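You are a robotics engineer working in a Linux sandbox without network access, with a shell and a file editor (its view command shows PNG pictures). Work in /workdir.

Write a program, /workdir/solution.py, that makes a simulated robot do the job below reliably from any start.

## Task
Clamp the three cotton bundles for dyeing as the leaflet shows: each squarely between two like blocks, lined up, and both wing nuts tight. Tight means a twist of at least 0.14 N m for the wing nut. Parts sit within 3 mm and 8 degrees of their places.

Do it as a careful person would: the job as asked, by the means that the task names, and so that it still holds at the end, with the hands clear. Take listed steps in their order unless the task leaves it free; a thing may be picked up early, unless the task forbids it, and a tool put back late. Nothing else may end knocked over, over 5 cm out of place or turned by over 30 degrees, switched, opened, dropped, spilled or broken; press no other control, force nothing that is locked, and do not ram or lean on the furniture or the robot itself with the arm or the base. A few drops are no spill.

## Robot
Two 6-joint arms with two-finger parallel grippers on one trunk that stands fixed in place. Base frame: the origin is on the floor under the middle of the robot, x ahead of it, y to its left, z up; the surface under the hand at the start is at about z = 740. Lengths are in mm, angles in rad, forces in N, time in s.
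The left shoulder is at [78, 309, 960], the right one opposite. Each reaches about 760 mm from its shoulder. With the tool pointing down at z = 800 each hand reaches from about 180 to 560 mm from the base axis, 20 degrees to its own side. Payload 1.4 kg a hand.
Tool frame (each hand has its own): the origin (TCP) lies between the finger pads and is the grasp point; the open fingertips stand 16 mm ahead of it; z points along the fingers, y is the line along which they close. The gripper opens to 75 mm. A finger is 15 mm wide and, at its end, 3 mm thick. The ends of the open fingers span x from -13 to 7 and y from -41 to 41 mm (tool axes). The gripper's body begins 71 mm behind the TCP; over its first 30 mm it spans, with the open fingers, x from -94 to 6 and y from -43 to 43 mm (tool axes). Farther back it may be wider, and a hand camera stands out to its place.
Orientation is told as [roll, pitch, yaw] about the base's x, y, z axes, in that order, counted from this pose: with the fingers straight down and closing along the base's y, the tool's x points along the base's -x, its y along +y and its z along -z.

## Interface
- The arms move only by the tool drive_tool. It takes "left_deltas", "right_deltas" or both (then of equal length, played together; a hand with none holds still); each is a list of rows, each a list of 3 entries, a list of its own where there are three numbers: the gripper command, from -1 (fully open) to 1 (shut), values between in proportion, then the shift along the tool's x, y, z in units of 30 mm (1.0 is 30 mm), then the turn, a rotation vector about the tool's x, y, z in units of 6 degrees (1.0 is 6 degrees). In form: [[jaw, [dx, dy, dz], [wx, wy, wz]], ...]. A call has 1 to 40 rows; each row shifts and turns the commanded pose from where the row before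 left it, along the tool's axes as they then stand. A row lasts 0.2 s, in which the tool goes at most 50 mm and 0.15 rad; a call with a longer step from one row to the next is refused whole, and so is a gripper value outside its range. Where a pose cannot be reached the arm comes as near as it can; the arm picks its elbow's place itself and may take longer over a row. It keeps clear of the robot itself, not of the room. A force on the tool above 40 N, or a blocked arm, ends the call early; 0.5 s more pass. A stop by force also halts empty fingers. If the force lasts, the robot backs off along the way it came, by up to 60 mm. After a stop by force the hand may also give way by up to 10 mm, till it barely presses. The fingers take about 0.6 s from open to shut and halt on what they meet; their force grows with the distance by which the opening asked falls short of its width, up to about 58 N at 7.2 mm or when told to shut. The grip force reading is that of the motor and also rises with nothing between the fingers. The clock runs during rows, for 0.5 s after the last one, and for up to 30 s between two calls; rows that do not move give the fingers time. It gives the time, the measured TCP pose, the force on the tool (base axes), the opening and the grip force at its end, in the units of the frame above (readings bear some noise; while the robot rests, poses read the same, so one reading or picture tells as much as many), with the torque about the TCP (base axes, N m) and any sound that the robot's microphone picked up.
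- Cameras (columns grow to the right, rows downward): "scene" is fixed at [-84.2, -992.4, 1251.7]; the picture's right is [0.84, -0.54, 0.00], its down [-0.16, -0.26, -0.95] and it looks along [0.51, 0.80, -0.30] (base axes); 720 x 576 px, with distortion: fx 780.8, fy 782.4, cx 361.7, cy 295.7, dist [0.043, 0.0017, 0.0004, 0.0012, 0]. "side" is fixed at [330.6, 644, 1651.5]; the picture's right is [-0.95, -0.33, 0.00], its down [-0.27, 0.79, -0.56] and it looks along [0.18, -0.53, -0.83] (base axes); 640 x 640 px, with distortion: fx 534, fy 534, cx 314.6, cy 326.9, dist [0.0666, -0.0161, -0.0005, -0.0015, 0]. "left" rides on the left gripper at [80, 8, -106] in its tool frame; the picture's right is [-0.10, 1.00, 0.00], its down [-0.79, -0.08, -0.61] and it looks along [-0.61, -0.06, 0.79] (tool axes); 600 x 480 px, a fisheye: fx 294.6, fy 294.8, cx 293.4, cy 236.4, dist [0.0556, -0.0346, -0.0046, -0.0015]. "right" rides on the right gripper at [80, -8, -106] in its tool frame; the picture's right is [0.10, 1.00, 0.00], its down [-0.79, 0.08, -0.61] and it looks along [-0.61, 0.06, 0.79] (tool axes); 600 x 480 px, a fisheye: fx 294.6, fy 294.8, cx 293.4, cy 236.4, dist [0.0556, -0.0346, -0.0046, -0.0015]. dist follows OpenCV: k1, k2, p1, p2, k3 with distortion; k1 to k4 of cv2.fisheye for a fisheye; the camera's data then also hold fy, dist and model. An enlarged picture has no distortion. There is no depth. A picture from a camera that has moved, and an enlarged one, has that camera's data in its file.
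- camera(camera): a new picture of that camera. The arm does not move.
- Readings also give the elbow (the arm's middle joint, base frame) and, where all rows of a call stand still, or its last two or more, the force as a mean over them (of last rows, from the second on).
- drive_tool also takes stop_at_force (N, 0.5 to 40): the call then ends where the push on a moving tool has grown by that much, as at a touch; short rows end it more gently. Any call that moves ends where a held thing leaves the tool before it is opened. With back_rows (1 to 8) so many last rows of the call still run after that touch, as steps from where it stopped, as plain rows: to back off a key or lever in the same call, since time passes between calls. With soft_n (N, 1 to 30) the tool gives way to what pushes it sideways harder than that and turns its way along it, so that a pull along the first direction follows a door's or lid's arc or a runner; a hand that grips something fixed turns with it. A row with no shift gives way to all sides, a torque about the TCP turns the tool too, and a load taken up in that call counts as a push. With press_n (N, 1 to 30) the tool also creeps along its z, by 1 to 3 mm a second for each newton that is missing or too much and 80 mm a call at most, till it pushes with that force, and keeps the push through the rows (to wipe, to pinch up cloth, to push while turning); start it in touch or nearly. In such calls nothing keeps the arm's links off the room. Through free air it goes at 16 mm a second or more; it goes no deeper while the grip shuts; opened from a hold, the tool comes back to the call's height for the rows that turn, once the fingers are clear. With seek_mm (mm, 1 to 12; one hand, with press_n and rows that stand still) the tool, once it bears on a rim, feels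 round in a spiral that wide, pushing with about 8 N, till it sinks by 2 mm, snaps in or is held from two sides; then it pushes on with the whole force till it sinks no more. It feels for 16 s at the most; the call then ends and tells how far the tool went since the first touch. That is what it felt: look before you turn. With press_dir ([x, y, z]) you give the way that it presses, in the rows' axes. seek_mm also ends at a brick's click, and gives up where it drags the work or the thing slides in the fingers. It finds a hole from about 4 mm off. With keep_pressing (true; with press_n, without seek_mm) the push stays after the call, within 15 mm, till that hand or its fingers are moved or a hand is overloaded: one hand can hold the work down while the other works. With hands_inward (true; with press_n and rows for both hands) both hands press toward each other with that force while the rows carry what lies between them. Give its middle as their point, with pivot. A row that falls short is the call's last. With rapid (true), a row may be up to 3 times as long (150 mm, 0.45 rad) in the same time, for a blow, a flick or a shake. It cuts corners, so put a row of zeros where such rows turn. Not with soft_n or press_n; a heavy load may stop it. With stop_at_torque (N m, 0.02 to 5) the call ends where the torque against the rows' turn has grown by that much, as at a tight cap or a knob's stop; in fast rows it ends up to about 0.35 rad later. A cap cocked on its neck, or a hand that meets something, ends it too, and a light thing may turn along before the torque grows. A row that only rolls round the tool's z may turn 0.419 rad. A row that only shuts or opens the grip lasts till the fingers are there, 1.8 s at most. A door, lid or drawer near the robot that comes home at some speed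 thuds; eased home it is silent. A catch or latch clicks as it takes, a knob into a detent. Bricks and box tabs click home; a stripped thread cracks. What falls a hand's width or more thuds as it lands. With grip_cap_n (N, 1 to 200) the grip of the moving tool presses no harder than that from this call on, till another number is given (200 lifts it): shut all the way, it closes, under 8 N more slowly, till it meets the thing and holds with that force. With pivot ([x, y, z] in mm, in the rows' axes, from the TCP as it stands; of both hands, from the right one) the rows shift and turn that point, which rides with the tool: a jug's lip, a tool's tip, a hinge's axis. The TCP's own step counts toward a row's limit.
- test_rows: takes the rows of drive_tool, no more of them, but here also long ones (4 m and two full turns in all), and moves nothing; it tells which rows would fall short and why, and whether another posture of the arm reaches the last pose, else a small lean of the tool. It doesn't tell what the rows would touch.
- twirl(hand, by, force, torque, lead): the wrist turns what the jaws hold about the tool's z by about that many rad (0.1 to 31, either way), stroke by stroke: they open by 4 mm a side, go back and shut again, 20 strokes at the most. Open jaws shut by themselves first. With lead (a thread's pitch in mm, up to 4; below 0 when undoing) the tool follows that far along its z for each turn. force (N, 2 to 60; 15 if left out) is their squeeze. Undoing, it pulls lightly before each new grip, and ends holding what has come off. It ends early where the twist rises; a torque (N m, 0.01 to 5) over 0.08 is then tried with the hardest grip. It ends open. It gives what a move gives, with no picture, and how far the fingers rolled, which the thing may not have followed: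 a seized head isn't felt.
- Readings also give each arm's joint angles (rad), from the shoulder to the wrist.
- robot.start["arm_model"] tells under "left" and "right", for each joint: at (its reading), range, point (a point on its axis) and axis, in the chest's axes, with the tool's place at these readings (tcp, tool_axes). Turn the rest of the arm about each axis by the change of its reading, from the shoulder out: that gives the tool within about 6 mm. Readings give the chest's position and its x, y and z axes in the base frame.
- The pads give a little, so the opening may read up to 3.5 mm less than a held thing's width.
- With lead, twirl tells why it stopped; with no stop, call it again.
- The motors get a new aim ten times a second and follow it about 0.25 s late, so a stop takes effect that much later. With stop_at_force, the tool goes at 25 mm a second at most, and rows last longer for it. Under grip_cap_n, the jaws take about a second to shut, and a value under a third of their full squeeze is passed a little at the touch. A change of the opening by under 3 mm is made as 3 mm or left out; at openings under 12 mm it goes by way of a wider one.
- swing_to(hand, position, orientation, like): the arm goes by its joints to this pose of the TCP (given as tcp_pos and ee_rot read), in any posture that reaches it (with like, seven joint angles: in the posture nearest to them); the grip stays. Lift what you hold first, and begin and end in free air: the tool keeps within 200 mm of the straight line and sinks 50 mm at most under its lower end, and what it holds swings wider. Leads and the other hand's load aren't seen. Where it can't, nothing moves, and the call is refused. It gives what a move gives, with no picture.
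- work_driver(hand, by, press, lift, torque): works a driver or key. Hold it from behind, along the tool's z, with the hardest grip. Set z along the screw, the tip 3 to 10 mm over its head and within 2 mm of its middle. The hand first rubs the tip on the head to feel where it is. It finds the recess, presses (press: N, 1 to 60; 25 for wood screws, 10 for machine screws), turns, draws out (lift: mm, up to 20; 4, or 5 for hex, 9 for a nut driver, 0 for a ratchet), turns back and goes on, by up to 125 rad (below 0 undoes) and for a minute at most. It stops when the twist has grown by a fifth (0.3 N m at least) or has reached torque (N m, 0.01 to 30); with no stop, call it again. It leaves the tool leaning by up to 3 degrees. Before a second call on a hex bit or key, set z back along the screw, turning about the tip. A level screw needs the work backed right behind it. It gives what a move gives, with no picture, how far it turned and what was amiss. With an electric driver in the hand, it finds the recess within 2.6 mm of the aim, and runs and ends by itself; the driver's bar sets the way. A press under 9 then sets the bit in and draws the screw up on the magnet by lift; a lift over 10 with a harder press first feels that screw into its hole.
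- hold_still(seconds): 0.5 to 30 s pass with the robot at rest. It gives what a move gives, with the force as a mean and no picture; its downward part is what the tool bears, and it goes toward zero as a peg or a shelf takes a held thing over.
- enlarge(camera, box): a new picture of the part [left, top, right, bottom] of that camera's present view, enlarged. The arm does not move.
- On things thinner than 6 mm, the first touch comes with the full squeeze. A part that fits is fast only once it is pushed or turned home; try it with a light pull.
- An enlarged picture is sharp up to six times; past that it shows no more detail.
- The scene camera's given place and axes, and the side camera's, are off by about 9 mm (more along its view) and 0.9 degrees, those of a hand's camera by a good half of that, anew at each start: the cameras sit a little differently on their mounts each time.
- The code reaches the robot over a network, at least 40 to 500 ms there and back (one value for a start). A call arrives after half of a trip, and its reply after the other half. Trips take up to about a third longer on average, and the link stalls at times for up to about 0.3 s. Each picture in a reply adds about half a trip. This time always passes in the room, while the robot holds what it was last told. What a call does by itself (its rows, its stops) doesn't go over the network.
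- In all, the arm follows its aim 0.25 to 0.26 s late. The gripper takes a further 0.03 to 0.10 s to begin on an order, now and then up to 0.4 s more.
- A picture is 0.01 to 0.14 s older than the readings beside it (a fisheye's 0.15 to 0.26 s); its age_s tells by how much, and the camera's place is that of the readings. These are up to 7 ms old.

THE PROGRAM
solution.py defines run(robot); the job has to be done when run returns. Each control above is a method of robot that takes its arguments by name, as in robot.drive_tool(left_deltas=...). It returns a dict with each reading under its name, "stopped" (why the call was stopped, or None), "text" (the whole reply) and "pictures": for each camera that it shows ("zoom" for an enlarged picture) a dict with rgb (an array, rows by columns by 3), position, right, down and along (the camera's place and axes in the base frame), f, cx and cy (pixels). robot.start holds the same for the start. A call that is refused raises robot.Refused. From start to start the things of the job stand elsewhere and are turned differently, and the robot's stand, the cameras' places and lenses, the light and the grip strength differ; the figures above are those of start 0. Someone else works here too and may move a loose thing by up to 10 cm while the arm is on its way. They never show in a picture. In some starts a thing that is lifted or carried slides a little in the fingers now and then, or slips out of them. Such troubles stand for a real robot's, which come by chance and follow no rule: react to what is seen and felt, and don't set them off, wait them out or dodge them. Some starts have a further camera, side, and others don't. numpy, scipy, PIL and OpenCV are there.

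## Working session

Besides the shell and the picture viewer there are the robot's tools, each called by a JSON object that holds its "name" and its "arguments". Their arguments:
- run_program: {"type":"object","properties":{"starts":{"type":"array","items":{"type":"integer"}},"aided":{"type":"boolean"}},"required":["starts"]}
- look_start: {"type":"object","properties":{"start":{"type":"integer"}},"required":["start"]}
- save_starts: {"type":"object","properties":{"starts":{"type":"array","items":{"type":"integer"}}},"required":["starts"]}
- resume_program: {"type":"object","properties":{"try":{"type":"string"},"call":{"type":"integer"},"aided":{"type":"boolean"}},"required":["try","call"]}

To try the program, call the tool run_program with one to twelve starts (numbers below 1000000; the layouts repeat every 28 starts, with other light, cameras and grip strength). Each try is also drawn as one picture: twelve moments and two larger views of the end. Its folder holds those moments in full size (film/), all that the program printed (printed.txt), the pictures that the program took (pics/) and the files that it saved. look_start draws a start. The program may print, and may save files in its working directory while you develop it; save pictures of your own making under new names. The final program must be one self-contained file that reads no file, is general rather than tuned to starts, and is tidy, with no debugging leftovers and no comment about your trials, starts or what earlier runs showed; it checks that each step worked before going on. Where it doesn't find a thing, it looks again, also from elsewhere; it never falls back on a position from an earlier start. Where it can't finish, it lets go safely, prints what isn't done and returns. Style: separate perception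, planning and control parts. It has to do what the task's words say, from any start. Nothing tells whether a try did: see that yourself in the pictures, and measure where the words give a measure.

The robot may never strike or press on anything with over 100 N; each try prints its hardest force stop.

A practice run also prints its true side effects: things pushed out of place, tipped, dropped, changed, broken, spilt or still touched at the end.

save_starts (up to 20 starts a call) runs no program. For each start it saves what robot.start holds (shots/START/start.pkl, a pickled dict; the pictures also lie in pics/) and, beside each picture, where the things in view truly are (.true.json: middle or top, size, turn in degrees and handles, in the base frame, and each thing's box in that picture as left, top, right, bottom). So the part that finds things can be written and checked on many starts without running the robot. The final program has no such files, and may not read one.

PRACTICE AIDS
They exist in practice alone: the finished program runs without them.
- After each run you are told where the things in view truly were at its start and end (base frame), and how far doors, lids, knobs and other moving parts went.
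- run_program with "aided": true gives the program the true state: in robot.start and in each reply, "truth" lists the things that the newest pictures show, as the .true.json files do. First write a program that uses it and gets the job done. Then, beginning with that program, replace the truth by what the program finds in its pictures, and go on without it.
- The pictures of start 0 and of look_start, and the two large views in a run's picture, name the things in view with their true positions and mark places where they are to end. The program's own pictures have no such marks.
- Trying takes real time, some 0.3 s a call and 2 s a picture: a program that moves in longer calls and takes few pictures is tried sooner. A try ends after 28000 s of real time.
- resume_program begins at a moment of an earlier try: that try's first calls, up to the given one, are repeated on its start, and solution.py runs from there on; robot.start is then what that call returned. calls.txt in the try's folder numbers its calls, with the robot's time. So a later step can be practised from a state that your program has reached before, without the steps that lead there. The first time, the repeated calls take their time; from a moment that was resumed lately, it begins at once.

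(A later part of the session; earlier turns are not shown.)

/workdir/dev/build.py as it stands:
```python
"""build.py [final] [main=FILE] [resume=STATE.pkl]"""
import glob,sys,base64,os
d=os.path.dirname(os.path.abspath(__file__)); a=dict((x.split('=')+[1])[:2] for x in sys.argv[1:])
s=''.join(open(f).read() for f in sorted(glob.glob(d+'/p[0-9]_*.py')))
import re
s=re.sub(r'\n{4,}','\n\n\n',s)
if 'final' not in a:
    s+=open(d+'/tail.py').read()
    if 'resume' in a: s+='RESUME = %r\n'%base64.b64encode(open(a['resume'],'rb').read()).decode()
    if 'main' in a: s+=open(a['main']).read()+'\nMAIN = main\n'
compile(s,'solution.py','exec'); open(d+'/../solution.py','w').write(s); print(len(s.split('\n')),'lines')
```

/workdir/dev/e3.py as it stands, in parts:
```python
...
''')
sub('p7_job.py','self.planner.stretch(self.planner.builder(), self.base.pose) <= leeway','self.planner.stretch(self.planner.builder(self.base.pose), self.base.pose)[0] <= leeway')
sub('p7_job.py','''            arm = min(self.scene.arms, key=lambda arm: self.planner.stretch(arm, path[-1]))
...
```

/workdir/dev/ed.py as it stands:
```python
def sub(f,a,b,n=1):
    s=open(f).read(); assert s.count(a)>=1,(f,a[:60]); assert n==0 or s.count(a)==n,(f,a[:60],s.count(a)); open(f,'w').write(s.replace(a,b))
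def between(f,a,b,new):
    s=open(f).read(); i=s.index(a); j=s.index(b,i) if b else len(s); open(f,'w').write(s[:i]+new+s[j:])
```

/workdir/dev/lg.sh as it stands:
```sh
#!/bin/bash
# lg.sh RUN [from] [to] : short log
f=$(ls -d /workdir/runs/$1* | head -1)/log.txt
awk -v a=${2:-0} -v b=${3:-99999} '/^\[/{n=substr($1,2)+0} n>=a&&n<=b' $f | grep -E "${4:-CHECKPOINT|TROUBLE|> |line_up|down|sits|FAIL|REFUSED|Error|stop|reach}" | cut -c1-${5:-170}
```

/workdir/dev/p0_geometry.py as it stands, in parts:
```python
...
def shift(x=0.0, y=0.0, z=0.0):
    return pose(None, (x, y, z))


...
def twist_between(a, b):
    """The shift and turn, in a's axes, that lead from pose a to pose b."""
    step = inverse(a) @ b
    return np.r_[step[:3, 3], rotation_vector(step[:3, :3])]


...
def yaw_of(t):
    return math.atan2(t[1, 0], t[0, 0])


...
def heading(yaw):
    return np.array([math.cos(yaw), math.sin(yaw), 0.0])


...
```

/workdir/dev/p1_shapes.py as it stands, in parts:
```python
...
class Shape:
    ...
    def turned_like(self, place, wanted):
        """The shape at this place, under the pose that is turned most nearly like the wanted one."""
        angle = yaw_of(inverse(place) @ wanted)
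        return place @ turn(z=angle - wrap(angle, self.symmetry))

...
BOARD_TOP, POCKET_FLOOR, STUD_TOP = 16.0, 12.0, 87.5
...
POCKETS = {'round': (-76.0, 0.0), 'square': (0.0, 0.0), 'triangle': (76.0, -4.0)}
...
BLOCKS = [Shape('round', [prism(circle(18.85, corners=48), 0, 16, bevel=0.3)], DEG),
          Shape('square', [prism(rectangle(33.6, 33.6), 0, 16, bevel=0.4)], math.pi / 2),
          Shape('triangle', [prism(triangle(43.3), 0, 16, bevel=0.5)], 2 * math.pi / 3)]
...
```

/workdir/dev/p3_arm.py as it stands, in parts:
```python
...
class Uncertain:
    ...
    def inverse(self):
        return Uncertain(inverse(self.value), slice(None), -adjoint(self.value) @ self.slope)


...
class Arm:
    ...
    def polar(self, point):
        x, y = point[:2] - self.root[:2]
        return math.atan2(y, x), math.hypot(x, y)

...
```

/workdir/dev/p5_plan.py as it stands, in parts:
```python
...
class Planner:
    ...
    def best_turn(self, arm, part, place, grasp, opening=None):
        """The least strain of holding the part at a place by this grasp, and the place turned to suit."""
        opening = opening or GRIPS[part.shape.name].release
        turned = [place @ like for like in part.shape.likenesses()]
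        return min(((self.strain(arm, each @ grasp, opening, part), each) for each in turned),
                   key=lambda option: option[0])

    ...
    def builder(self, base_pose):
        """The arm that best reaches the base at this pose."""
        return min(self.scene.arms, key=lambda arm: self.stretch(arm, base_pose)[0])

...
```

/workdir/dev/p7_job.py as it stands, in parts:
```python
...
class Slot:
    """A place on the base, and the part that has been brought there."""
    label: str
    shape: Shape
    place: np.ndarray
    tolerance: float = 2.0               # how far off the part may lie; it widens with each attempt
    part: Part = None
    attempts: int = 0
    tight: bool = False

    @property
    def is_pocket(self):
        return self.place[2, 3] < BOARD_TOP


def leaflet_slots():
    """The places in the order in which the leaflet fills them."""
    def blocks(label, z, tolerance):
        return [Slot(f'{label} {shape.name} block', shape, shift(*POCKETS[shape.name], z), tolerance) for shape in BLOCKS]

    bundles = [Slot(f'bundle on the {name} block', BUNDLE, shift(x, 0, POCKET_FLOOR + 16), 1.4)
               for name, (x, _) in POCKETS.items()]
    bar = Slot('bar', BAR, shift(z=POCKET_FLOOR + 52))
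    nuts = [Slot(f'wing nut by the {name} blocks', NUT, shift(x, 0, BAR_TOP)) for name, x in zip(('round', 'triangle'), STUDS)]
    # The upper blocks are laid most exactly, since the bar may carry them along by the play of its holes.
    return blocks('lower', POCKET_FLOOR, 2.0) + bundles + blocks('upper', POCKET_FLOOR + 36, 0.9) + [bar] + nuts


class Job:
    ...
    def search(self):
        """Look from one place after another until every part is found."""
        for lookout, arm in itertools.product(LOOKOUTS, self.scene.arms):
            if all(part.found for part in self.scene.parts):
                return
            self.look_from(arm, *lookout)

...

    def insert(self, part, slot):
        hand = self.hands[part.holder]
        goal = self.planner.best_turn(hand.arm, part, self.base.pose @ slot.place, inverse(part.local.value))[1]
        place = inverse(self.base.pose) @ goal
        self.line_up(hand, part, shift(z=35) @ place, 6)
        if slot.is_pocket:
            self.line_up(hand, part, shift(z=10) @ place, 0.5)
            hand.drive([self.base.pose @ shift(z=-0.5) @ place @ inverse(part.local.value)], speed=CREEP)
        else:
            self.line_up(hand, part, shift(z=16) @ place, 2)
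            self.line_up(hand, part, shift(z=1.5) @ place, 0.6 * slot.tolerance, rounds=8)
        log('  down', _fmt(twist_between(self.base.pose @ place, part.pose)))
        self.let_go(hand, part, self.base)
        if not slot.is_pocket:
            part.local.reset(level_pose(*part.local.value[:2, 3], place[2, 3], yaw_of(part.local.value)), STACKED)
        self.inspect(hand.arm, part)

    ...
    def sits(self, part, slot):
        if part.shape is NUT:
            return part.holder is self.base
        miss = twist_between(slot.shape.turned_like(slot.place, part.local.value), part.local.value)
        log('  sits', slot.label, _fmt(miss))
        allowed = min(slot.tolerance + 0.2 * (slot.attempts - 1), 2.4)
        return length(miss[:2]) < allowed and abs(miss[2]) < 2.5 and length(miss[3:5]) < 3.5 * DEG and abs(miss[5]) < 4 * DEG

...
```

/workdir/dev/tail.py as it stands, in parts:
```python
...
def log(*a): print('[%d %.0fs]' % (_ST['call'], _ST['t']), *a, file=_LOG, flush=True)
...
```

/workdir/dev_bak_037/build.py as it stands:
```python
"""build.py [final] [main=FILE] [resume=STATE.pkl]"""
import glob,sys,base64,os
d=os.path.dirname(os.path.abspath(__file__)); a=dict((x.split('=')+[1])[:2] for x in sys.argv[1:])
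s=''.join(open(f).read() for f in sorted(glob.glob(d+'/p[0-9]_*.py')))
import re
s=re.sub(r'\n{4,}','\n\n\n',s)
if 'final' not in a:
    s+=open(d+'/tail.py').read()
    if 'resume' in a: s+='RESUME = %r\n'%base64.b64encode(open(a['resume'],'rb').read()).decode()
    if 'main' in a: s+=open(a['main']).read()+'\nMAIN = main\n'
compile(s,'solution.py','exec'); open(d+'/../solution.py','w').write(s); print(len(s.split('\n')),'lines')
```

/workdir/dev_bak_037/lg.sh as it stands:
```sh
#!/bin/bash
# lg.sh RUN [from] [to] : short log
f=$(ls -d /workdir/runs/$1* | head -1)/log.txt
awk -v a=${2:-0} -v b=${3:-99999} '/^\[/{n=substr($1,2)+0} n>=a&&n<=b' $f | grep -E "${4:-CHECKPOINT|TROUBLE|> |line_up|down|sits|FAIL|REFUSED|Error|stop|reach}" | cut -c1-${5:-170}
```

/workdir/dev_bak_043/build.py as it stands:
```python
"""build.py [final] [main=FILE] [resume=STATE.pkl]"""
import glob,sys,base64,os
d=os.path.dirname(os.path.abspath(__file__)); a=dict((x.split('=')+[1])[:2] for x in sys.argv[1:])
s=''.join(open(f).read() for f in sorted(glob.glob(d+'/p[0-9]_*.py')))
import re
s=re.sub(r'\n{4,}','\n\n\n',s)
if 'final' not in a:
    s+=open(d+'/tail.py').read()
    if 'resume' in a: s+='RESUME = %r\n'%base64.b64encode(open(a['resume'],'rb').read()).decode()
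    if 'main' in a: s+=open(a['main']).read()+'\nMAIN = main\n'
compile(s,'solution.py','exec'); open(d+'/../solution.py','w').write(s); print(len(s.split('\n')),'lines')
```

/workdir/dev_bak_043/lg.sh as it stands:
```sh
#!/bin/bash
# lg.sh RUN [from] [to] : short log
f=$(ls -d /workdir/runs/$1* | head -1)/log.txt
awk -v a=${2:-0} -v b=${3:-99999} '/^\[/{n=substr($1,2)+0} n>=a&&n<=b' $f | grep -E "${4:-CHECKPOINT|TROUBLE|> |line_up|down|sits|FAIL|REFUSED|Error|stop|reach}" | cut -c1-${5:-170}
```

```bash
cd /workdir/runs; grep -h "TROUBLE in \(fill\|tighten\|slide\|draw\|survey\)" 03[0-9]_*/log.txt 04*/log.txt | sed 's/^\[[^]]*\] //; s/\(round\|square\|triangle\|bundle\)/X/' | sort | uniq -c | sort -rn; grep -l "left the tool\|leaves the tool\|slip" 0[2-4]*/log.txt | head -30; cat ../dev/p6_control.py
```

```text
     13 TROUBLE in fill the X is not where it was
      9 TROUBLE in fill the base is not found
      9 TROUBLE in fill the X has moved
      9 TROUBLE in fill no bar is found
      7 TROUBLE in fill the base is not where it was
      4 TROUBLE in fill the bar is not where it was
      4 TROUBLE in draw_in the bar is not where it was
      4 TROUBLE in draw_in the arm did not get there
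      1 TROUBLE in tighten the nut is not seen on its stud
      1 TROUBLE in slide_base the base has moved
      1 TROUBLE in slide_base the arm did not get there
      1 TROUBLE in slide_base stopped in row 3 (left hand): the force on the tool passed its limit at 40 N (the readings are from after the stop); the commanded pose is now the measured one
      1 TROUBLE in fill the fingers missed the X
      1 TROUBLE in fill stopped in row 9 (right hand): the held thing left the tool; the commanded pose is now the measured one
      1 TROUBLE in fill stopped in row 6 (left hand): the held thing left the tool; the commanded pose is now the measured one
      1 TROUBLE in fill stopped in row 6 (left hand): the force on the tool passed its limit at 40 N (the readings are from after the stop); the commanded pose is now the measured one
      1 TROUBLE in draw_in the X is not where it was
031_start5/log.txt
037_start0/log.txt
046_start54/log.txt


# ======================================================================================
# Control
# ======================================================================================

FAST, SLOW, CREEP = 36.0, 12.0, 4.0      # millimetres in a row
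ROW_TURN = 0.13
MOST_ROWS = 40


class Trouble(Exception):
    """A step went wrong, and has to be planned anew."""


def steps_between(start, end, speed):
    """The poses along a straight move, one for each row."""
    twist = twist_between(start, end)
    count = max(1, math.ceil(max(length(twist[:3]) / speed, length(twist[3:]) / ROW_TURN)))
    return [start @ twist_pose(twist * (k + 1) / count) for k in range(count)]


class Hand:
    """Moves an arm's tool to true poses, and works its gripper."""

    def __init__(self, robot, planner, arm):
        self.robot, self.planner, self.arm = robot, planner, arm
        self.jaw = -1.0
        self.reply = robot.start

    def _send(self, twists, **options):
        rows = [[self.jaw, (twist[:3] / 30).tolist(), (twist[3:] / (6 * DEG)).tolist()] for twist in twists]
        try:
            self.reply = self.robot.drive_tool(**{self.arm.name + '_deltas': rows}, **options)
        except self.robot.Refused as refusal:
            raise Trouble(str(refusal)) from refusal
        self.arm.note(self.reply)

    def _wait(self, rows, **options):
        self._send(np.zeros((rows, 6)), **options)

    def drive(self, *legs, speed=FAST, rest=2, **options):
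        """Go along each leg, a list of poses, with a pause between one leg and the next."""
        reads = [self.arm.read]
        for leg in legs:
            for tool in leg:
                reads += steps_between(reads[-1], self.arm.reading_for(tool), speed)
            reads.append(reads[-1])
        reads += reads[-1:] * (rest - 1)
        for first in range(0, len(reads) - 1, MOST_ROWS):
            batch = reads[first:first + MOST_ROWS + 1]
            self._send(map(twist_between, batch, batch[1:]), **options)
            if self.reply['stopped']:
                raise Trouble(self.reply['stopped'])
            if length((self.arm.read - batch[-1])[:3, 3]) > 18:
                raise Trouble('the arm did not get there')

    def _run_up(self, goal):
        """A pose from which the joints come to the goal always the same way, which takes up their play."""
        sideways = heading(self.arm.polar(goal[:3, 3])[0] + math.pi / 2)
        return pose(rotation((0, 0, 1 * DEG)) @ goal[:3, :3], goal[:3, 3] + 4 * sideways + (0, 0, 6))

    def travel(self, goal):
        """Go to a pose in free air, over the top of whatever stands between."""
        goal = self.planner.within_reach(self.arm, goal)
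        run_up = self._run_up(goal)
        step = twist_between(self.arm.pose, goal)
        near = length((goal - self.arm.pose)[:2, 3]) < 12 and length(step[3:]) < 0.2
        route = [] if near else self.planner.route(self.arm, run_up)
        self.drive(*[leg for leg in (route[:1], route[1:], [run_up], [goal]) if leg])

    def rise(self, height, speed=SLOW):
        self.drive([self.planner.within_reach(self.arm, shift(z=height) @ self.arm.pose)], speed=speed)

    def touch_down(self, tool):
        """Come down to a pose, or to where the held part meets the table before that."""
        self.drive([shift(z=7) @ tool], speed=SLOW, rest=1)
        with contextlib.suppress(Trouble):
            self.drive([tool], speed=CREEP / 2, stop_at_force=12)

    def stir(self, tool, width):
        """Circle ever wider about a pose, so that a hole which rests on a stud finds it."""
        self.drive([shift(*(1 + (width - 1) * share) * heading(6 * math.pi * share)) @ tool
                    for share in np.linspace(0, 1, 34)] + [tool], speed=SLOW)

    def drag(self, tools):
        """Go along the poses while pressing down lightly, make up for the arm's lag, and lift off."""
        def pressing():
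            return {'press_n': 5, 'press_dir': (-self.arm.pose[2, :3]).tolist()}

        self.drive([shift(z=3) @ tools[0]], speed=SLOW, rest=1)
        self._wait(6, **pressing())
        for leg in (tools, tools[-1:]):
            sunk = shift(z=(self.arm.pose - leg[0])[2, 3])
            with contextlib.suppress(Trouble):
                self.drive([sunk @ tool for tool in leg], speed=2 * CREEP, **pressing())
        reached = self.arm.pose
        with contextlib.suppress(Trouble):
            self.rise(LOOK_HEIGHT)
        return reached

    def screw(self, axis, angle, advance, sideways=(0.0, 0.0)):
        """Turn clockwise about the upright line through a point, which meanwhile sinks and shifts sideways.

        Gives the angle turned, and the torque against it.  A sharp rise of the torque ends the turn.
        """
        start, shares = self.arm.pose, np.linspace(0, 1, 1 + math.ceil(abs(angle) / 0.12))[1:]
        guard = {'stop_at_torque': 0.15} if angle > 0.5 else {}
        with contextlib.suppress(Trouble):
            self.drive([level_pose(*axis + share * np.r_[sideways, -advance], -share * angle) @ shift(*-axis) @ start
                        for share in shares], rest=3, **guard)
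        turned = wrap(tool_yaw(start) - tool_yaw(self.arm.pose) - angle / 2) + angle / 2
        return turned, self.reply[self.arm.name + '_wrist_torque'][2]

    def set_opening(self, opening):
        """The fingers go to this opening during the next move."""
        self.jaw = 1 - 2 * opening / WIDEST_OPENING

    def open(self, opening):
        self.set_opening(opening)
        self._wait(3)

    def close(self, force):
        """Shut the fingers with this force; gives the width of what they hold."""
        self.jaw = 1.0
        self._wait(6, grip_cap_n=force)
        return self.arm.opening

    def parked(self):
        azimuth, radius = self.arm.polar(self.arm.pose[:3, 3])
        return azimuth * self.arm.side > 0 and self.arm.pose[2, 3] > TABLE_Z + 150

    def park(self):
        azimuth = 25 * DEG * self.arm.side
        self.travel(tool_pose(self.arm.point(azimuth, 280, 940), azimuth, PITCHES[0]))
```

```bash
cd /workdir/dev; for r in 046_start54 037_start0; do echo == $r; n=$(grep -m1 "left the tool" ../runs/$r/log.txt | sed 's/^\[\([0-9]*\).*/\1/'); ./lg.sh $r $((n-8)) $((n+22)) 'drive|TROUBLE|> |CHECK|adopt|FAIL' 190; done; cat ../runs/046_start54/printed.txt
```

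```text
== 046_start54
[144 304s] CHECKPOINT fill bundle on the square block
[144 304s] > take bundle6 left
[145 313s] drive_tool left 28  [370.1, -124.6, 801.4] F [-0.06, 0.11, 0.69] T [0.0, -0.03, -0.01] w 73.6 0.0 
[146 313s]   measure #209 bundle 6 FAIL sup 0.02 shown 1.00 d 172 (-0.6 -9.4 0.3|-0.1 -0.1 -6.5) 
[146 313s]   adopt #211 bundle 6 OK sup 0.95 shown 0.95 d 192 (3.2 3.0 2.0|-0.3 -1.9 0.7) err [-0.4 -2.5  0.1] 0.2
[146 313s] TROUBLE in take the bundle has moved
[146 313s] TROUBLE in fill the bundle has moved
[146 313s] > recover
[146 313s] CHECKPOINT fill bundle on the square block
[146 313s] > take bundle6 left
[147 318s] drive_tool left 11  [414.6, -69.8, 802.1] F [-0.82, 1.34, 0.14] T [0.05, 0.03, -0.01] w 73.6 0.0 
[149 321s] drive_tool left 6  [416.7, -71.0, 761.7] F [-0.13, 0.19, 0.36] T [0.0, 0.0, 0.03] w 73.6 0.0 
[150 324s] drive_tool left 6 {'grip_cap_n': 15} [416.8, -71.3, 761.2] F [-0.08, -0.21, 0.53] T [0.03, 0.01, 0.02] w 51.6 10.0 
[151 328s] drive_tool left 6  [415.3, -71.5, 805.1] F [-0.06, 0.21, -0.28] T [0.0, 0.01, 0.0] w 19.8 0.0 stopped in row 6 (left hand): the held thing left the tool; the commanded pose is now
[151 328s] TROUBLE in take stopped in row 6 (left hand): the held thing left the tool; the commanded pose is now the measured one
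[151 328s] TROUBLE in fill stopped in row 6 (left hand): the held thing left the tool; the commanded pose is now the measured one
[151 328s] > recover
[152 330s] drive_tool left 3  [415.6, -71.5, 805.4] F [0.07, 0.17, -0.21] T [-0.01, 0.01, -0.01] w 33.8 0.1 
[153 331s] drive_tool left 5  [403.6, -56.8, 876.6] F [-0.33, -0.3, -0.55] T [-0.02, 0.0, -0.03] w 33.8 0.1 
[154 331s]   adopt #218 bundle 6 OK sup 0.84 shown 1.00 d 246 (1.3 -0.8 1.8|0.7 -1.1 -0.3) err [ 0.5 -1.5  0. ] -1.3
[154 331s] CHECKPOINT fill bundle on the square block
[154 331s] > take bundle6 left
[155 337s] drive_tool left 11  [416.4, -72.9, 805.6] F [-1.83, 2.52, 0.3] T [0.04, -0.03, 0.0] w 73.8 0.0 
[157 341s] drive_tool left 7  [411.9, -69.5, 757.5] F [0.09, -0.18, 0.81] T [0.02, 0.01, 0.01] w 73.8 0.1 
[158 344s] drive_tool left 6 {'grip_cap_n': 15} [412.1, -69.0, 756.2] F [-0.26, 0.32, 1.1] T [0.02, 0.02, 0.02] w 51.6 10.0 
[159 346s] drive_tool left 6  [412.2, -70.1, 799.5] F [-0.83, 1.25, -0.68] T [0.0, 0.02, 0.01] w 51.6 10.1 
[160 346s] > insert bundle6 bundle on the square block
[161 353s] drive_tool left 24  [388.0, 374.1, 816.8] F [-0.25, 0.1, 0.76] T [-0.02, 0.02, -0.04] w 51.6 10.3 
[164 357s] drive_tool left 5  [390.7, 373.5, 798.6] F [-0.36, 0.19, 1.11] T [0.01, 0.03, 0.01] w 51.6 10.2 
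[167 361s] drive_tool left 5  [391.0, 371.7, 783.0] F [-0.07, 0.28, 0.69] T [0.04, 0.01, -0.01] w 51.6 9.7 
[170 364s] drive_tool left 5  [389.3, 373.8, 783.6] F [-0.51, 0.09, 0.45] T [-0.03, 0.02, 0.01] w 51.6 10.6 
[173 368s] drive_tool left 5  [390.7, 373.5, 782.7] F [-0.26, 0.3, 0.37] T [0.0, 0.0, 0.0] w 51.6 10.0 
== 037_start0
[269 502s] drive_tool right 6  [527.0, -182.7, 850.6] F [-1.69, -0.56, -0.07] T [0.0, 0.0, 0.0] w 0.0 44.7 
[270 504s] drive_tool right 3  [526.0, -182.3, 850.1] F [0.37, 0.18, -0.23] T [0.01, 0.02, 0.01] w 74.9 0.0 
[271 504s] CHECKPOINT fill bar
[271 504s] > bring bar9 
[271 504s] > take bar9 right
[272 510s] drive_tool right 10  [559.4, -173.2, 807.2] F [0.09, 0.27, 0.52] T [0.0, 0.01, -0.01] w 63.0 0.0 
[274 513s] drive_tool right 6  [560.6, -173.1, 759.4] F [-0.35, 0.3, 0.65] T [0.0, 0.03, 0.02] w 63.0 0.1 
[275 515s] drive_tool right 6 {'grip_cap_n': 55} [557.3, -174.5, 758.1] F [-1.35, 0.01, 1.01] T [-0.03, 0.02, 0.0] w 39.2 57.8 
[276 517s] drive_tool right 6  [560.0, -173.0, 800.9] F [-0.56, -0.12, -1.7] T [-0.01, -0.03, -0.05] w 39.2 58.2 
[276 517s] > set_down bar9 
[277 520s] drive_tool right 30  [524.7, -110.6, 802.1] F [3.2, 1.3, -0.4] T [0.0, 0.01, 0.03] w 0.0 44.6 stopped in row 9 (right hand): the held thing left the tool; the commanded pose is no
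[277 520s] TROUBLE in set_down stopped in row 9 (right hand): the held thing left the tool; the commanded pose is now the measured one
[277 520s] TROUBLE in bring stopped in row 9 (right hand): the held thing left the tool; the commanded pose is now the measured one
[277 520s] TROUBLE in fill stopped in row 9 (right hand): the held thing left the tool; the commanded pose is now the measured one
[277 520s] > recover
[278 522s] drive_tool right 3  [525.8, -109.8, 804.0] F [-2.18, -1.35, 0.14] T [-0.01, 0.01, 0.02] w 14.0 0.0 
[279 523s] drive_tool right 5  [506.1, -117.9, 878.9] F [-1.39, -0.65, -0.3] T [0.01, 0.0, 0.03] w 14.0 0.0 
[280 523s]   adopt #277 bar 9 FAIL sup 0.99 shown 0.60 d 258 (-12.3 0.0 1.6|0.3 1.1 -0.1) 
[281 530s] drive_tool right 21  [323.0, -421.6, 937.3] F [0.16, 0.01, 0.75] T [0.0, 0.01, 0.02] w 14.0 0.1 
[282 534s] drive_tool left 17  [381.5, 175.4, 927.4] F [0.79, -0.04, 0.74] T [0.02, 0.01, -0.02] w 74.9 0.0 
[284 539s] drive_tool left 17  [320.6, 412.1, 933.4] F [-0.1, 0.35, 0.7] T [-0.01, 0.06, 0.01] w 74.9 0.0 
[285 543s] drive_tool right 17  [386.7, -171.2, 925.2] F [-0.27, 0.22, 0.76] T [-0.01, 0.02, 0.01] w 74.9 0.0 
[286 543s]   adopt #279 bar 9 FAIL sup 0.59 shown 1.00 d 350 (-2.3 7.6 14.6|-8.7 3.5 -2.2) 
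[287 548s] drive_tool right 17  [322.7, -421.2, 939.5] F [0.21, 0.4, 1.02] T [0.0, 0.03, 0.01] w 74.9 0.0 
[288 553s] drive_tool left 20  [492.3, 132.0, 908.1] F [1.05, -0.22, 0.53] T [-0.03, -0.04, 0.02] w 74.9 0.0 
[289 553s]   adopt #281 bar 9 OK sup 0.94 shown 0.99 d 417 (-1.2 -3.1 1.3|-2.3 0.0 -0.1) err [-10.7  -0.2   0. ] -0.2
[289 553s] CHECKPOINT fill bar
[289 553s] > bring bar9 
[289 553s] > take bar9 right
[290 560s] drive_tool left 20  [321.1, 413.8, 935.2] F [0.18, 0.26, 0.7] T [-0.03, 0.03, 0.01] w 74.9 0.1 
[291 565s] drive_tool right 21  [526.4, -126.9, 800.8] F [0.51, 0.54, -0.12] T [0.0, 0.04, 0.04] w 61.9 0.1 
[293 568s] drive_tool right 6  [532.2, -126.5, 763.6] F [-0.81, 0.0, 0.81] T [0.01, 0.05, 0.02] w 61.9 0.0 
[294 570s] drive_tool right 6 {'grip_cap_n': 55} [532.1, -126.4, 763.1] F [1.46, 0.79, 1.87] T [0.05, 0.06, 0.05] w 39.2 57.8 
[295 572s] drive_tool right 6  [531.0, -126.6, 804.9] F [1.05, 0.03, -2.11] T [-0.01, -0.01, 0.03] w 39.2 57.7 
[295 572s] > set_down bar9 
[296 578s] drive_tool right 26  [429.4, 23.0, 809.3] F [-1.06, -0.35, -1.16] T [0.0, 0.0, 0.01] w 39.2 58.0 
[298 580s] drive_tool right 6  [427.4, 24.2, 765.9] F [0.04, -0.06, 0.11] T [0.07, 0.08, 0.0] w 39.2 58.0 
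[299 582s] drive_tool right 3  [427.1, 24.4, 765.5] F [-1.82, -1.55, 0.44] T [-0.02, 0.02, 0.0] w 52.2 0.1 
The three bundles are clamped and both wing nuts are tight.
ro(0 1|-0) sq(0 -0|0) tr(0 2|0) bu(1 1|0) bu(-1 1|0) bu(1 1|-1) ro(1 1|-0) sq(1 1|0) tr(0 2|0) ba(-1 1|0) nu(-0 1|826) nu(0 1|826)
calls 696 sim 1498.5 cpu 184 missing []
```

```bash
cd /workdir/dev; export OMP_NUM_THREADS=1 OPENBLAS_NUM_THREADS=1; cat > /tmp/e.py <<'E'
import sys; sys.path.insert(0,'/workdir/dev')
from ed import *
sub('p7_job.py','''    tolerance: float = 2.0               # how far off the part may lie; it widens with each attempt
''','''    tolerance: float = 2.0               # how far off the part may lie; it widens with each attempt
    lead: float = 0.0                    # how far beyond the place it is laid, as seen from the arm
''')
sub('p7_job.py','''    def blocks(label, z, tolerance):
        return [Slot(f'{label} {shape.name} block', shape, shift(*POCKETS[shape.name], z), tolerance) for shape in BLOCKS]
''','''    def blocks(label, z, **limits):
        return [Slot(f'{label} {shape.name} block', shape, shift(*POCKETS[shape.name], z), **limits) for shape in BLOCKS]
''')
sub('p7_job.py','''    # The upper blocks are laid most exactly, since the bar may carry them along by the play of its holes.
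    return blocks('lower', POCKET_FLOOR, 2.0) + bundles + blocks('upper', POCKET_FLOOR + 36, 0.9) + [bar] + nuts
''','''    # The bar may carry the upper blocks along by the play of its holes, toward the arm that turns the nuts.
    upper = blocks('upper', POCKET_FLOOR + 36, tolerance=0.9, lead=0.7)
    return blocks('lower', POCKET_FLOOR) + bundles + upper + [bar] + nuts
''')
sub('p7_job.py','''    def insert(self, part, slot):
        hand = self.hands[part.holder]
        goal = self.planner.best_turn(hand.arm, part, self.base.pose @ slot.place, inverse(part.local.value))[1]
''','''    def aim(self, slot):
        """Where in the base's frame the slot's part is to be laid."""
        azimuth = self.planner.builder(self.base.pose).polar(self.base.position)[0]
        return shift(*slot.lead * heading(azimuth - yaw_of(self.base.pose))) @ slot.place

    def insert(self, part, slot):
        hand = self.hands[part.holder]
        goal = self.planner.best_turn(hand.arm, part, self.base.pose @ self.aim(slot), inverse(part.local.value))[1]
''')
sub('p7_job.py','''        miss = twist_between(slot.shape.turned_like(slot.place, part.local.value), part.local.value)
''','''        miss = twist_between(slot.shape.turned_like(self.aim(slot), part.local.value), part.local.value)
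''')
sub('build.py','''if 'final' not in a:
''','''if 'final' in a:
    s=re.sub(r'(?m)^ +log\\(.*\\n','',s); assert not re.search(r'\\b(_fmt|_abs|_err|log)\\(',s.replace('math.log(',''))
if 'final' not in a:
''')
E
python /tmp/e.py; cat p0_geometry.py p3_arm.py
```

```text
"""Clamp three cotton bundles between like resist blocks, as the dye clamp's leaflet shows.

The file has five parts: geometry, shapes of the parts, perception, planning and control,
and the job itself.  Lengths are in mm, angles in rad; a pose is a 4 x 4 matrix.
"""
import contextlib
import functools
import itertools
import math
from dataclasses import dataclass, field

import cv2
import numpy as np
from scipy.ndimage import gaussian_filter1d
from scipy.spatial import ConvexHull
from scipy.spatial.transform import Rotation

# ======================================================================================
# Geometry
# ======================================================================================

TABLE_Z = 740.0
DEG = math.pi / 180
FINGERS_DOWN = np.diag([-1.0, 1.0, -1.0])


def rotation(vector):
    return cv2.Rodrigues(np.asarray(vector, float))[0]


def rotation_vector(matrix):
    return Rotation.from_matrix(matrix).as_rotvec()


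def pose(rot=None, position=(0, 0, 0)):
    out = np.eye(4)
    if rot is not None:
        out[:3, :3] = rot
    out[:3, 3] = position
    return out


def shift(x=0.0, y=0.0, z=0.0):
    return pose(None, (x, y, z))


def turn(x=0.0, y=0.0, z=0.0):
    return pose(rotation((x, y, z)))


def level_pose(x, y, z, yaw):
    return pose(rotation((0, 0, yaw)), (x, y, z))


def tool_pose(position, yaw, pitch=0.0):
    """The tool heading along yaw, its fingers raised forward from straight down by pitch."""
    return pose(rotation((0, 0, yaw)) @ rotation((0, -pitch, 0)) @ FINGERS_DOWN, position)


def inverse(t):
    return pose(t[:3, :3].T, -t[:3, :3].T @ t[:3, 3])


def apply(t, points):
    return np.asarray(points, float) @ t[:3, :3].T + t[:3, 3]


def twist_pose(twist):
    return pose(rotation(twist[3:]), twist[:3])


def twist_between(a, b):
    """The shift and turn, in a's axes, that lead from pose a to pose b."""
    step = inverse(a) @ b
    return np.r_[step[:3, 3], rotation_vector(step[:3, :3])]


def adjoint(t):
    """The matrix that takes a twist in the axes of pose t to the axes in which t is given."""
    out = np.zeros((6, 6))
    out[:3, :3] = out[3:, 3:] = t[:3, :3]
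    out[:3, 3:] = np.cross(t[:3, 3], t[:3, :3].T).T
    return out


def blend(a, b, share):
    return a @ twist_pose(twist_between(a, b) * share)


def yaw_of(t):
    return math.atan2(t[1, 0], t[0, 0])


def tilt_of(t):
    return math.acos(min(1.0, abs(t[2, 2])))


def wrap(angle, period=2 * math.pi):
    return (angle + period / 2) % period - period / 2


def heading(yaw):
    return np.array([math.cos(yaw), math.sin(yaw), 0.0])


def length(vector):
    return float(np.linalg.norm(vector))


def nearest(points, others):
    return float(np.linalg.norm(points[:, None] - others, axis=2).min())


def unit(vectors):
    return vectors / (np.linalg.norm(vectors, axis=-1, keepdims=True) + 1e-12)



# ======================================================================================
# Perception: one estimate of the arms' errors and the parts' places
# ======================================================================================

UNKNOWNS = 132


class Estimate:
    """A Kalman filter over everything that the pictures tell about."""

    def __init__(self):
        self.covariance = np.zeros((UNKNOWNS, UNKNOWNS))
        self.unknowns = []

    def doubt(self, uncertain):
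        return uncertain.slope @ self.covariance @ uncertain.slope.T + np.diag(np.square([0.1] * 3 + [0.001] * 3))

    def weigh(self, uncertain, fit):
        """The correction of all unknowns that a fit of this pose asks for, its gain, and its surprise."""
        doubt = self.doubt(uncertain)
        axes = np.kron(np.eye(2), uncertain.value[:3, :3].T @ fit.place[:3, :3])
        information = axes @ fit.information @ axes.T
        damping = np.linalg.inv(np.eye(6) + information @ doubt)
        force = damping @ (information @ twist_between(uncertain.value, fit.place) + axes @ fit.pull)
        spread = self.covariance @ uncertain.slope.T
        return spread @ force, spread @ damping @ information @ spread.T, math.sqrt(abs(force @ doubt @ force))

    def absorb(self, uncertain, fit):
        correction, gain, _ = self.weigh(uncertain, fit)
        self.covariance -= (gain + gain.T) / 2
        for unknown in self.unknowns:
            unknown.correct(correction[unknown.rows])


class Uncertain:
    """A pose, and how a small twist of it depends on the estimate's unknowns."""

    def __init__(self, value, rows=slice(0, 0), slope=0.0):
        self.value = value
        self.slope = np.zeros((6, UNKNOWNS))
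        self.slope[:, rows] = slope

    def __matmul__(self, other):
        return Uncertain(self.value @ other.value, slice(None), adjoint(inverse(other.value)) @ self.slope + other.slope)

    def inverse(self):
        return Uncertain(inverse(self.value), slice(None), -adjoint(self.value) @ self.slope)


class Unknown:
    """A pose or a list of numbers in the estimate; a spread is a list of standard deviations."""

    def __init__(self, estimate, value, spread):
        first = estimate.unknowns[-1].rows.stop if estimate.unknowns else 0
        self.rows = slice(first, first + len(spread))
        self.covariance = estimate.covariance
        self.value = value
        self.loosen(spread)
        estimate.unknowns.append(self)

    def loosen(self, spread, kept=1.0):
        self.covariance[self.rows] *= kept
        self.covariance[:, self.rows] *= kept
        self.covariance[self.rows, self.rows] += np.diag(np.square(spread))

    def reset(self, value, spread):
        self.value = value
        self.loosen(spread, kept=0.0)

    def correct(self, step):
        self.value = self.value + step if self.value.ndim == 1 else self.value @ twist_pose(step)

    def uncertain(self):
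        return Uncertain(self.value, self.rows, np.eye(6))


def spread(sideways, up, tilt, yaw):
    """Standard deviations of a twist, from millimetres and degrees."""
    return np.array([sideways, sideways, up, tilt * DEG, tilt * DEG, yaw * DEG])


SHOULDER_OUT, UPPER_ARM, FOREARM, WRIST_LINK = 20.0, 264.0, 252.2, 74.0
WRIST_IN_TOOL = np.array([-44.0, 0.0, -166.3])
JOINT_RANGES = np.array([(-1.6, 1.6), (-1.2, 1.9), (0.36, 2.65), (-1.1, 1.70), (-1.35, 1.35), (-1.98, 1.98)])
HAND_OUTPOSTS = [(80, 0, -106), (0, 25, -85), (0, -25, -85), (-70, 25, -85), (-70, -25, -85)]
PLATFORM_CORNER = (196, 450, 862)
ARM_ERRORS = np.r_[np.array([0.6, 1.0, 1.0, 4.0, 4.0, 6.0, 1.0, 1.0, 1.0, 0.25, 0.7, 0.25]) * DEG, 20, 20, 20]
DRIFT = spread(1.4, 1.0, 0.3, 0.25)


class Arm:
    """An arm's readings, and how its true pose differs from them.

    The joints are: azimuth, upper arm from upright, bend of elbow, bend of wrist, lean, roll.
    The errors are an offset for each, six terms of sag and a shift of the whole arm; what they
    leave out is the drift, which holds only near the pose at which it was seen.
    """

    def __init__(self, name, estimate, reply):
        self.name = name
        self.side = 1 if name == 'left' else -1
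        self.root = np.array([60.0, 300.0 * self.side, 960.0])
        self.errors = Unknown(estimate, np.zeros(len(ARM_ERRORS)), ARM_ERRORS)
        self.drift = Unknown(estimate, np.eye(4), DRIFT)
        self.mount = Unknown(estimate, np.eye(4), spread(4, 6, 0.5, 0.5))
        self.calibrated = False
        self.read = None
        self.note(reply)
        self.fisheye = View(reply['pictures'][name])
        self.lens = inverse(self.read) @ self.fisheye.pose
        usual = tool_pose(self.point(0.0, 420, 820), 0.0, 0.15)
        position_is_about_right = Fit(usual, 1.0, 1.0, np.diag([1 / 5 ** 2] * 3 + [0] * 3), np.zeros(6))
        estimate.absorb(self.uncertain(usual), position_is_about_right)

    def note(self, reply):
        turned = Rotation.from_euler('xyz', reply[self.name + '_ee_rot']).as_matrix()
        read = pose(turned @ FINGERS_DOWN, reply[self.name + '_tcp_pos'])
        self.opening = reply[self.name + '_grip_width']
        if self.read is not None:
            step = twist_between(self.read, read)
            kept = math.exp(-(length(step[:3]) + 150 * length(step[3:])) / 150)
            self.drift.value = blend(np.eye(4), self.drift.value, kept)
            self.drift.loosen(DRIFT * math.sqrt(1 - kept ** 2), kept)
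        self.read = read

    def point(self, azimuth, radius, z):
        return np.r_[(self.root + radius * heading(azimuth))[:2], z]

    def polar(self, point):
        x, y = point[:2] - self.root[:2]
        return math.atan2(y, x), math.hypot(x, y)

    def joints(self, tool):
        """The joint angles for a pose; beyond the arm's length, those of the stretched arm."""
        x, y, z = apply(tool, WRIST_IN_TOOL) - self.root
        azimuth = math.atan2(y, x)
        local = rotation((0, 0, -azimuth)) @ tool[:3, :3]
        lean = math.asin(max(-1.0, min(1.0, local[1, 2])))
        slope = math.atan2(local[0, 2], local[2, 2]) % (2 * math.pi)
        roll = math.atan2(-local[1, 0], local[1, 1])
        out = math.hypot(x, y) - SHOULDER_OUT - WRIST_LINK * math.sin(slope)
        up = z - WRIST_LINK * math.cos(slope)
        cosine = (out * out + up * up - UPPER_ARM ** 2 - FOREARM ** 2) / (2 * UPPER_ARM * FOREARM)
        elbow = math.acos(max(-1.0, min(1.0, cosine)))
        upper = math.atan2(out, up) - math.atan2(FOREARM * math.sin(elbow), UPPER_ARM + FOREARM * math.cos(elbow))
        return np.array([azimuth, upper, elbow, slope - upper - elbow, lean, roll])

    def forward(self, joints):
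        azimuth, upper, elbow, wrist, lean, roll = joints
        slopes = np.cumsum([upper, elbow, wrist])
        links = np.array([UPPER_ARM, FOREARM, WRIST_LINK])
        centre = self.point(azimuth, SHOULDER_OUT + links @ np.sin(slopes), self.root[2] + links @ np.cos(slopes))
        turned = Rotation.from_euler('ZYX', (azimuth, slopes[2], -lean)).as_matrix() @ rotation((0, 0, -roll))
        return pose(turned, centre - turned @ WRIST_IN_TOOL)

    def skeleton(self, tool):
        """Points along the middle of the arm, from the shoulder to the palm and out to the camera."""
        azimuth, upper, elbow = self.joints(tool)[:3]
        knots = [self.point(azimuth, SHOULDER_OUT, self.root[2])]
        for link, slope in ((UPPER_ARM, upper), (FOREARM, upper + elbow)):
            knots.append(knots[-1] + link * (math.sin(slope) * heading(azimuth) + (0, 0, math.cos(slope))))
        knots += list(apply(tool, [WRIST_IN_TOOL, (-44, 0, -80), (60, 0, -106)]))
        return np.vstack([np.linspace(a, b, 5) for a, b in zip(knots, knots[1:])])

    def true_pose(self, read, errors=None):
        errors = self.errors.value if errors is None else errors
        joints = self.joints(read)
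        upper, forearm, hand = np.cumsum(joints[1:4])
        sag = errors[6:12] * np.sin([upper, forearm, hand, joints[5] + math.pi / 2, joints[4], joints[5]])
        bent = joints + errors[:6] + (0, sag[0], sag[1], sag[2] + sag[3], sag[4] + sag[5], 0)
        return shift(*errors[12:]) @ self.forward(bent) @ inverse(self.forward(joints)) @ read

    def reading_for(self, tool, rounds=3):
        """What the arm must read for the tool to truly stand at this pose."""
        read = tool
        for _ in range(rounds):
            read = read @ inverse(self.true_pose(read) @ self.drift.value) @ tool
        return read

    def slack(self, tool):
        """How far the joints stay inside their ranges at this pose; below zero it is out of reach."""
        joints = self.joints(self.reading_for(tool, rounds=1))
        return float(np.minimum(joints - JOINT_RANGES[:, 0], JOINT_RANGES[:, 1] - joints).min())

    def meets_body(self, tool):
        """Whether the camera or the hand would come too near the robot's platform or the arm's own foot."""
        outposts = apply(self.reading_for(tool, rounds=1), HAND_OUTPOSTS)
        return bool((np.abs(outposts) < PLATFORM_CORNER).all(1).any()) or self.polar(outposts[0])[1] < 105

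    @property
    def pose(self):
        return self.true_pose(self.read) @ self.drift.value

    def uncertain(self, read=None):
        read = self.read if read is None else read
        tool = self.true_pose(read)
        slope = [twist_between(tool, self.true_pose(read, self.errors.value + 1e-4 * step)) / 1e-4
                 for step in np.eye(len(ARM_ERRORS))]
        return Uncertain(tool, self.errors.rows, np.transpose(slope)) @ self.drift.uncertain()

    def camera_in_tool(self):
        return Uncertain(self.lens) @ self.mount.uncertain()


ON_TABLE = spread(1000, 0.3, 0.3, 60)
NUDGED = spread(2.5, 0.3, 0.3, 4)
IN_FINGERS = spread(2.5, 2.0, 3, 3)
BAR_IN_FINGERS = np.array([2.5, 0.2, 2.0, 0.3 * DEG, 3 * DEG, 0.15 * DEG])


class Part:
    """A thing of the job.  Its holder is None for the table, else the base or an arm.

    A part that is settled in its place on the base serves as a mark of where the base is.
    """

    def __init__(self, shape, estimate):
        self.shape = shape
        self.local = Unknown(estimate, np.eye(4), ON_TABLE)
        self.holder = None
        self.found = self.settled = False

    def put(self, holder, place, doubt):
        """From now on the part moves with this holder; `place` is its pose in the room."""
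        self.holder, self.settled = holder, False
        self.local.reset(place if holder is None else inverse(holder.pose) @ place,
                         np.r_[doubt[:5], min(doubt[5], self.shape.symmetry / 4)])

    def play(self):
        """How the part may shift on its holder."""
        if self.holder is None:
            return NUDGED
        return BAR_IN_FINGERS if self.shape is BAR else IN_FINGERS

    @property
    def pose(self):
        return self.local.value if self.holder is None else self.holder.pose @ self.local.value

    @property
    def position(self):
        return self.pose[:3, 3]

    def uncertain(self):
        return self.local.uncertain() if self.holder is None else self.holder.uncertain() @ self.local.uncertain()
```

```bash
cd /workdir/dev; export OMP_NUM_THREADS=1 OPENBLAS_NUM_THREADS=1; python build.py final && python -m pyflakes ../solution.py; awk 'length>125' ../solution.py | wc -l; python build.py; rm -rf ../dev_bak_047; cp -r ../dev ../dev_bak_047; ls ../runs/046_start66
```

```text
2179 lines
11
2315 lines
calls.txt
film
film.png
fits.pkl
log.txt
pics
printed.txt
solution.py
state_0019.pkl
state_0027.pkl
state_0056.pkl
state_0085.pkl
state_0114.pkl
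state_0133.pkl
state_0135.pkl
state_0148.pkl
state_0180.pkl
state_0192.pkl
state_0217.pkl
state_0229.pkl
state_0257.pkl
state_0277.pkl
state_0289.pkl
state_0326.pkl
state_0364.pkl
state_0392.pkl
state_0404.pkl
state_0462.pkl
state_0491.pkl
state_0529.pkl
state_0678.pkl
state_0803.pkl
truths.pkl
python3.13: No module named pyflakes
```

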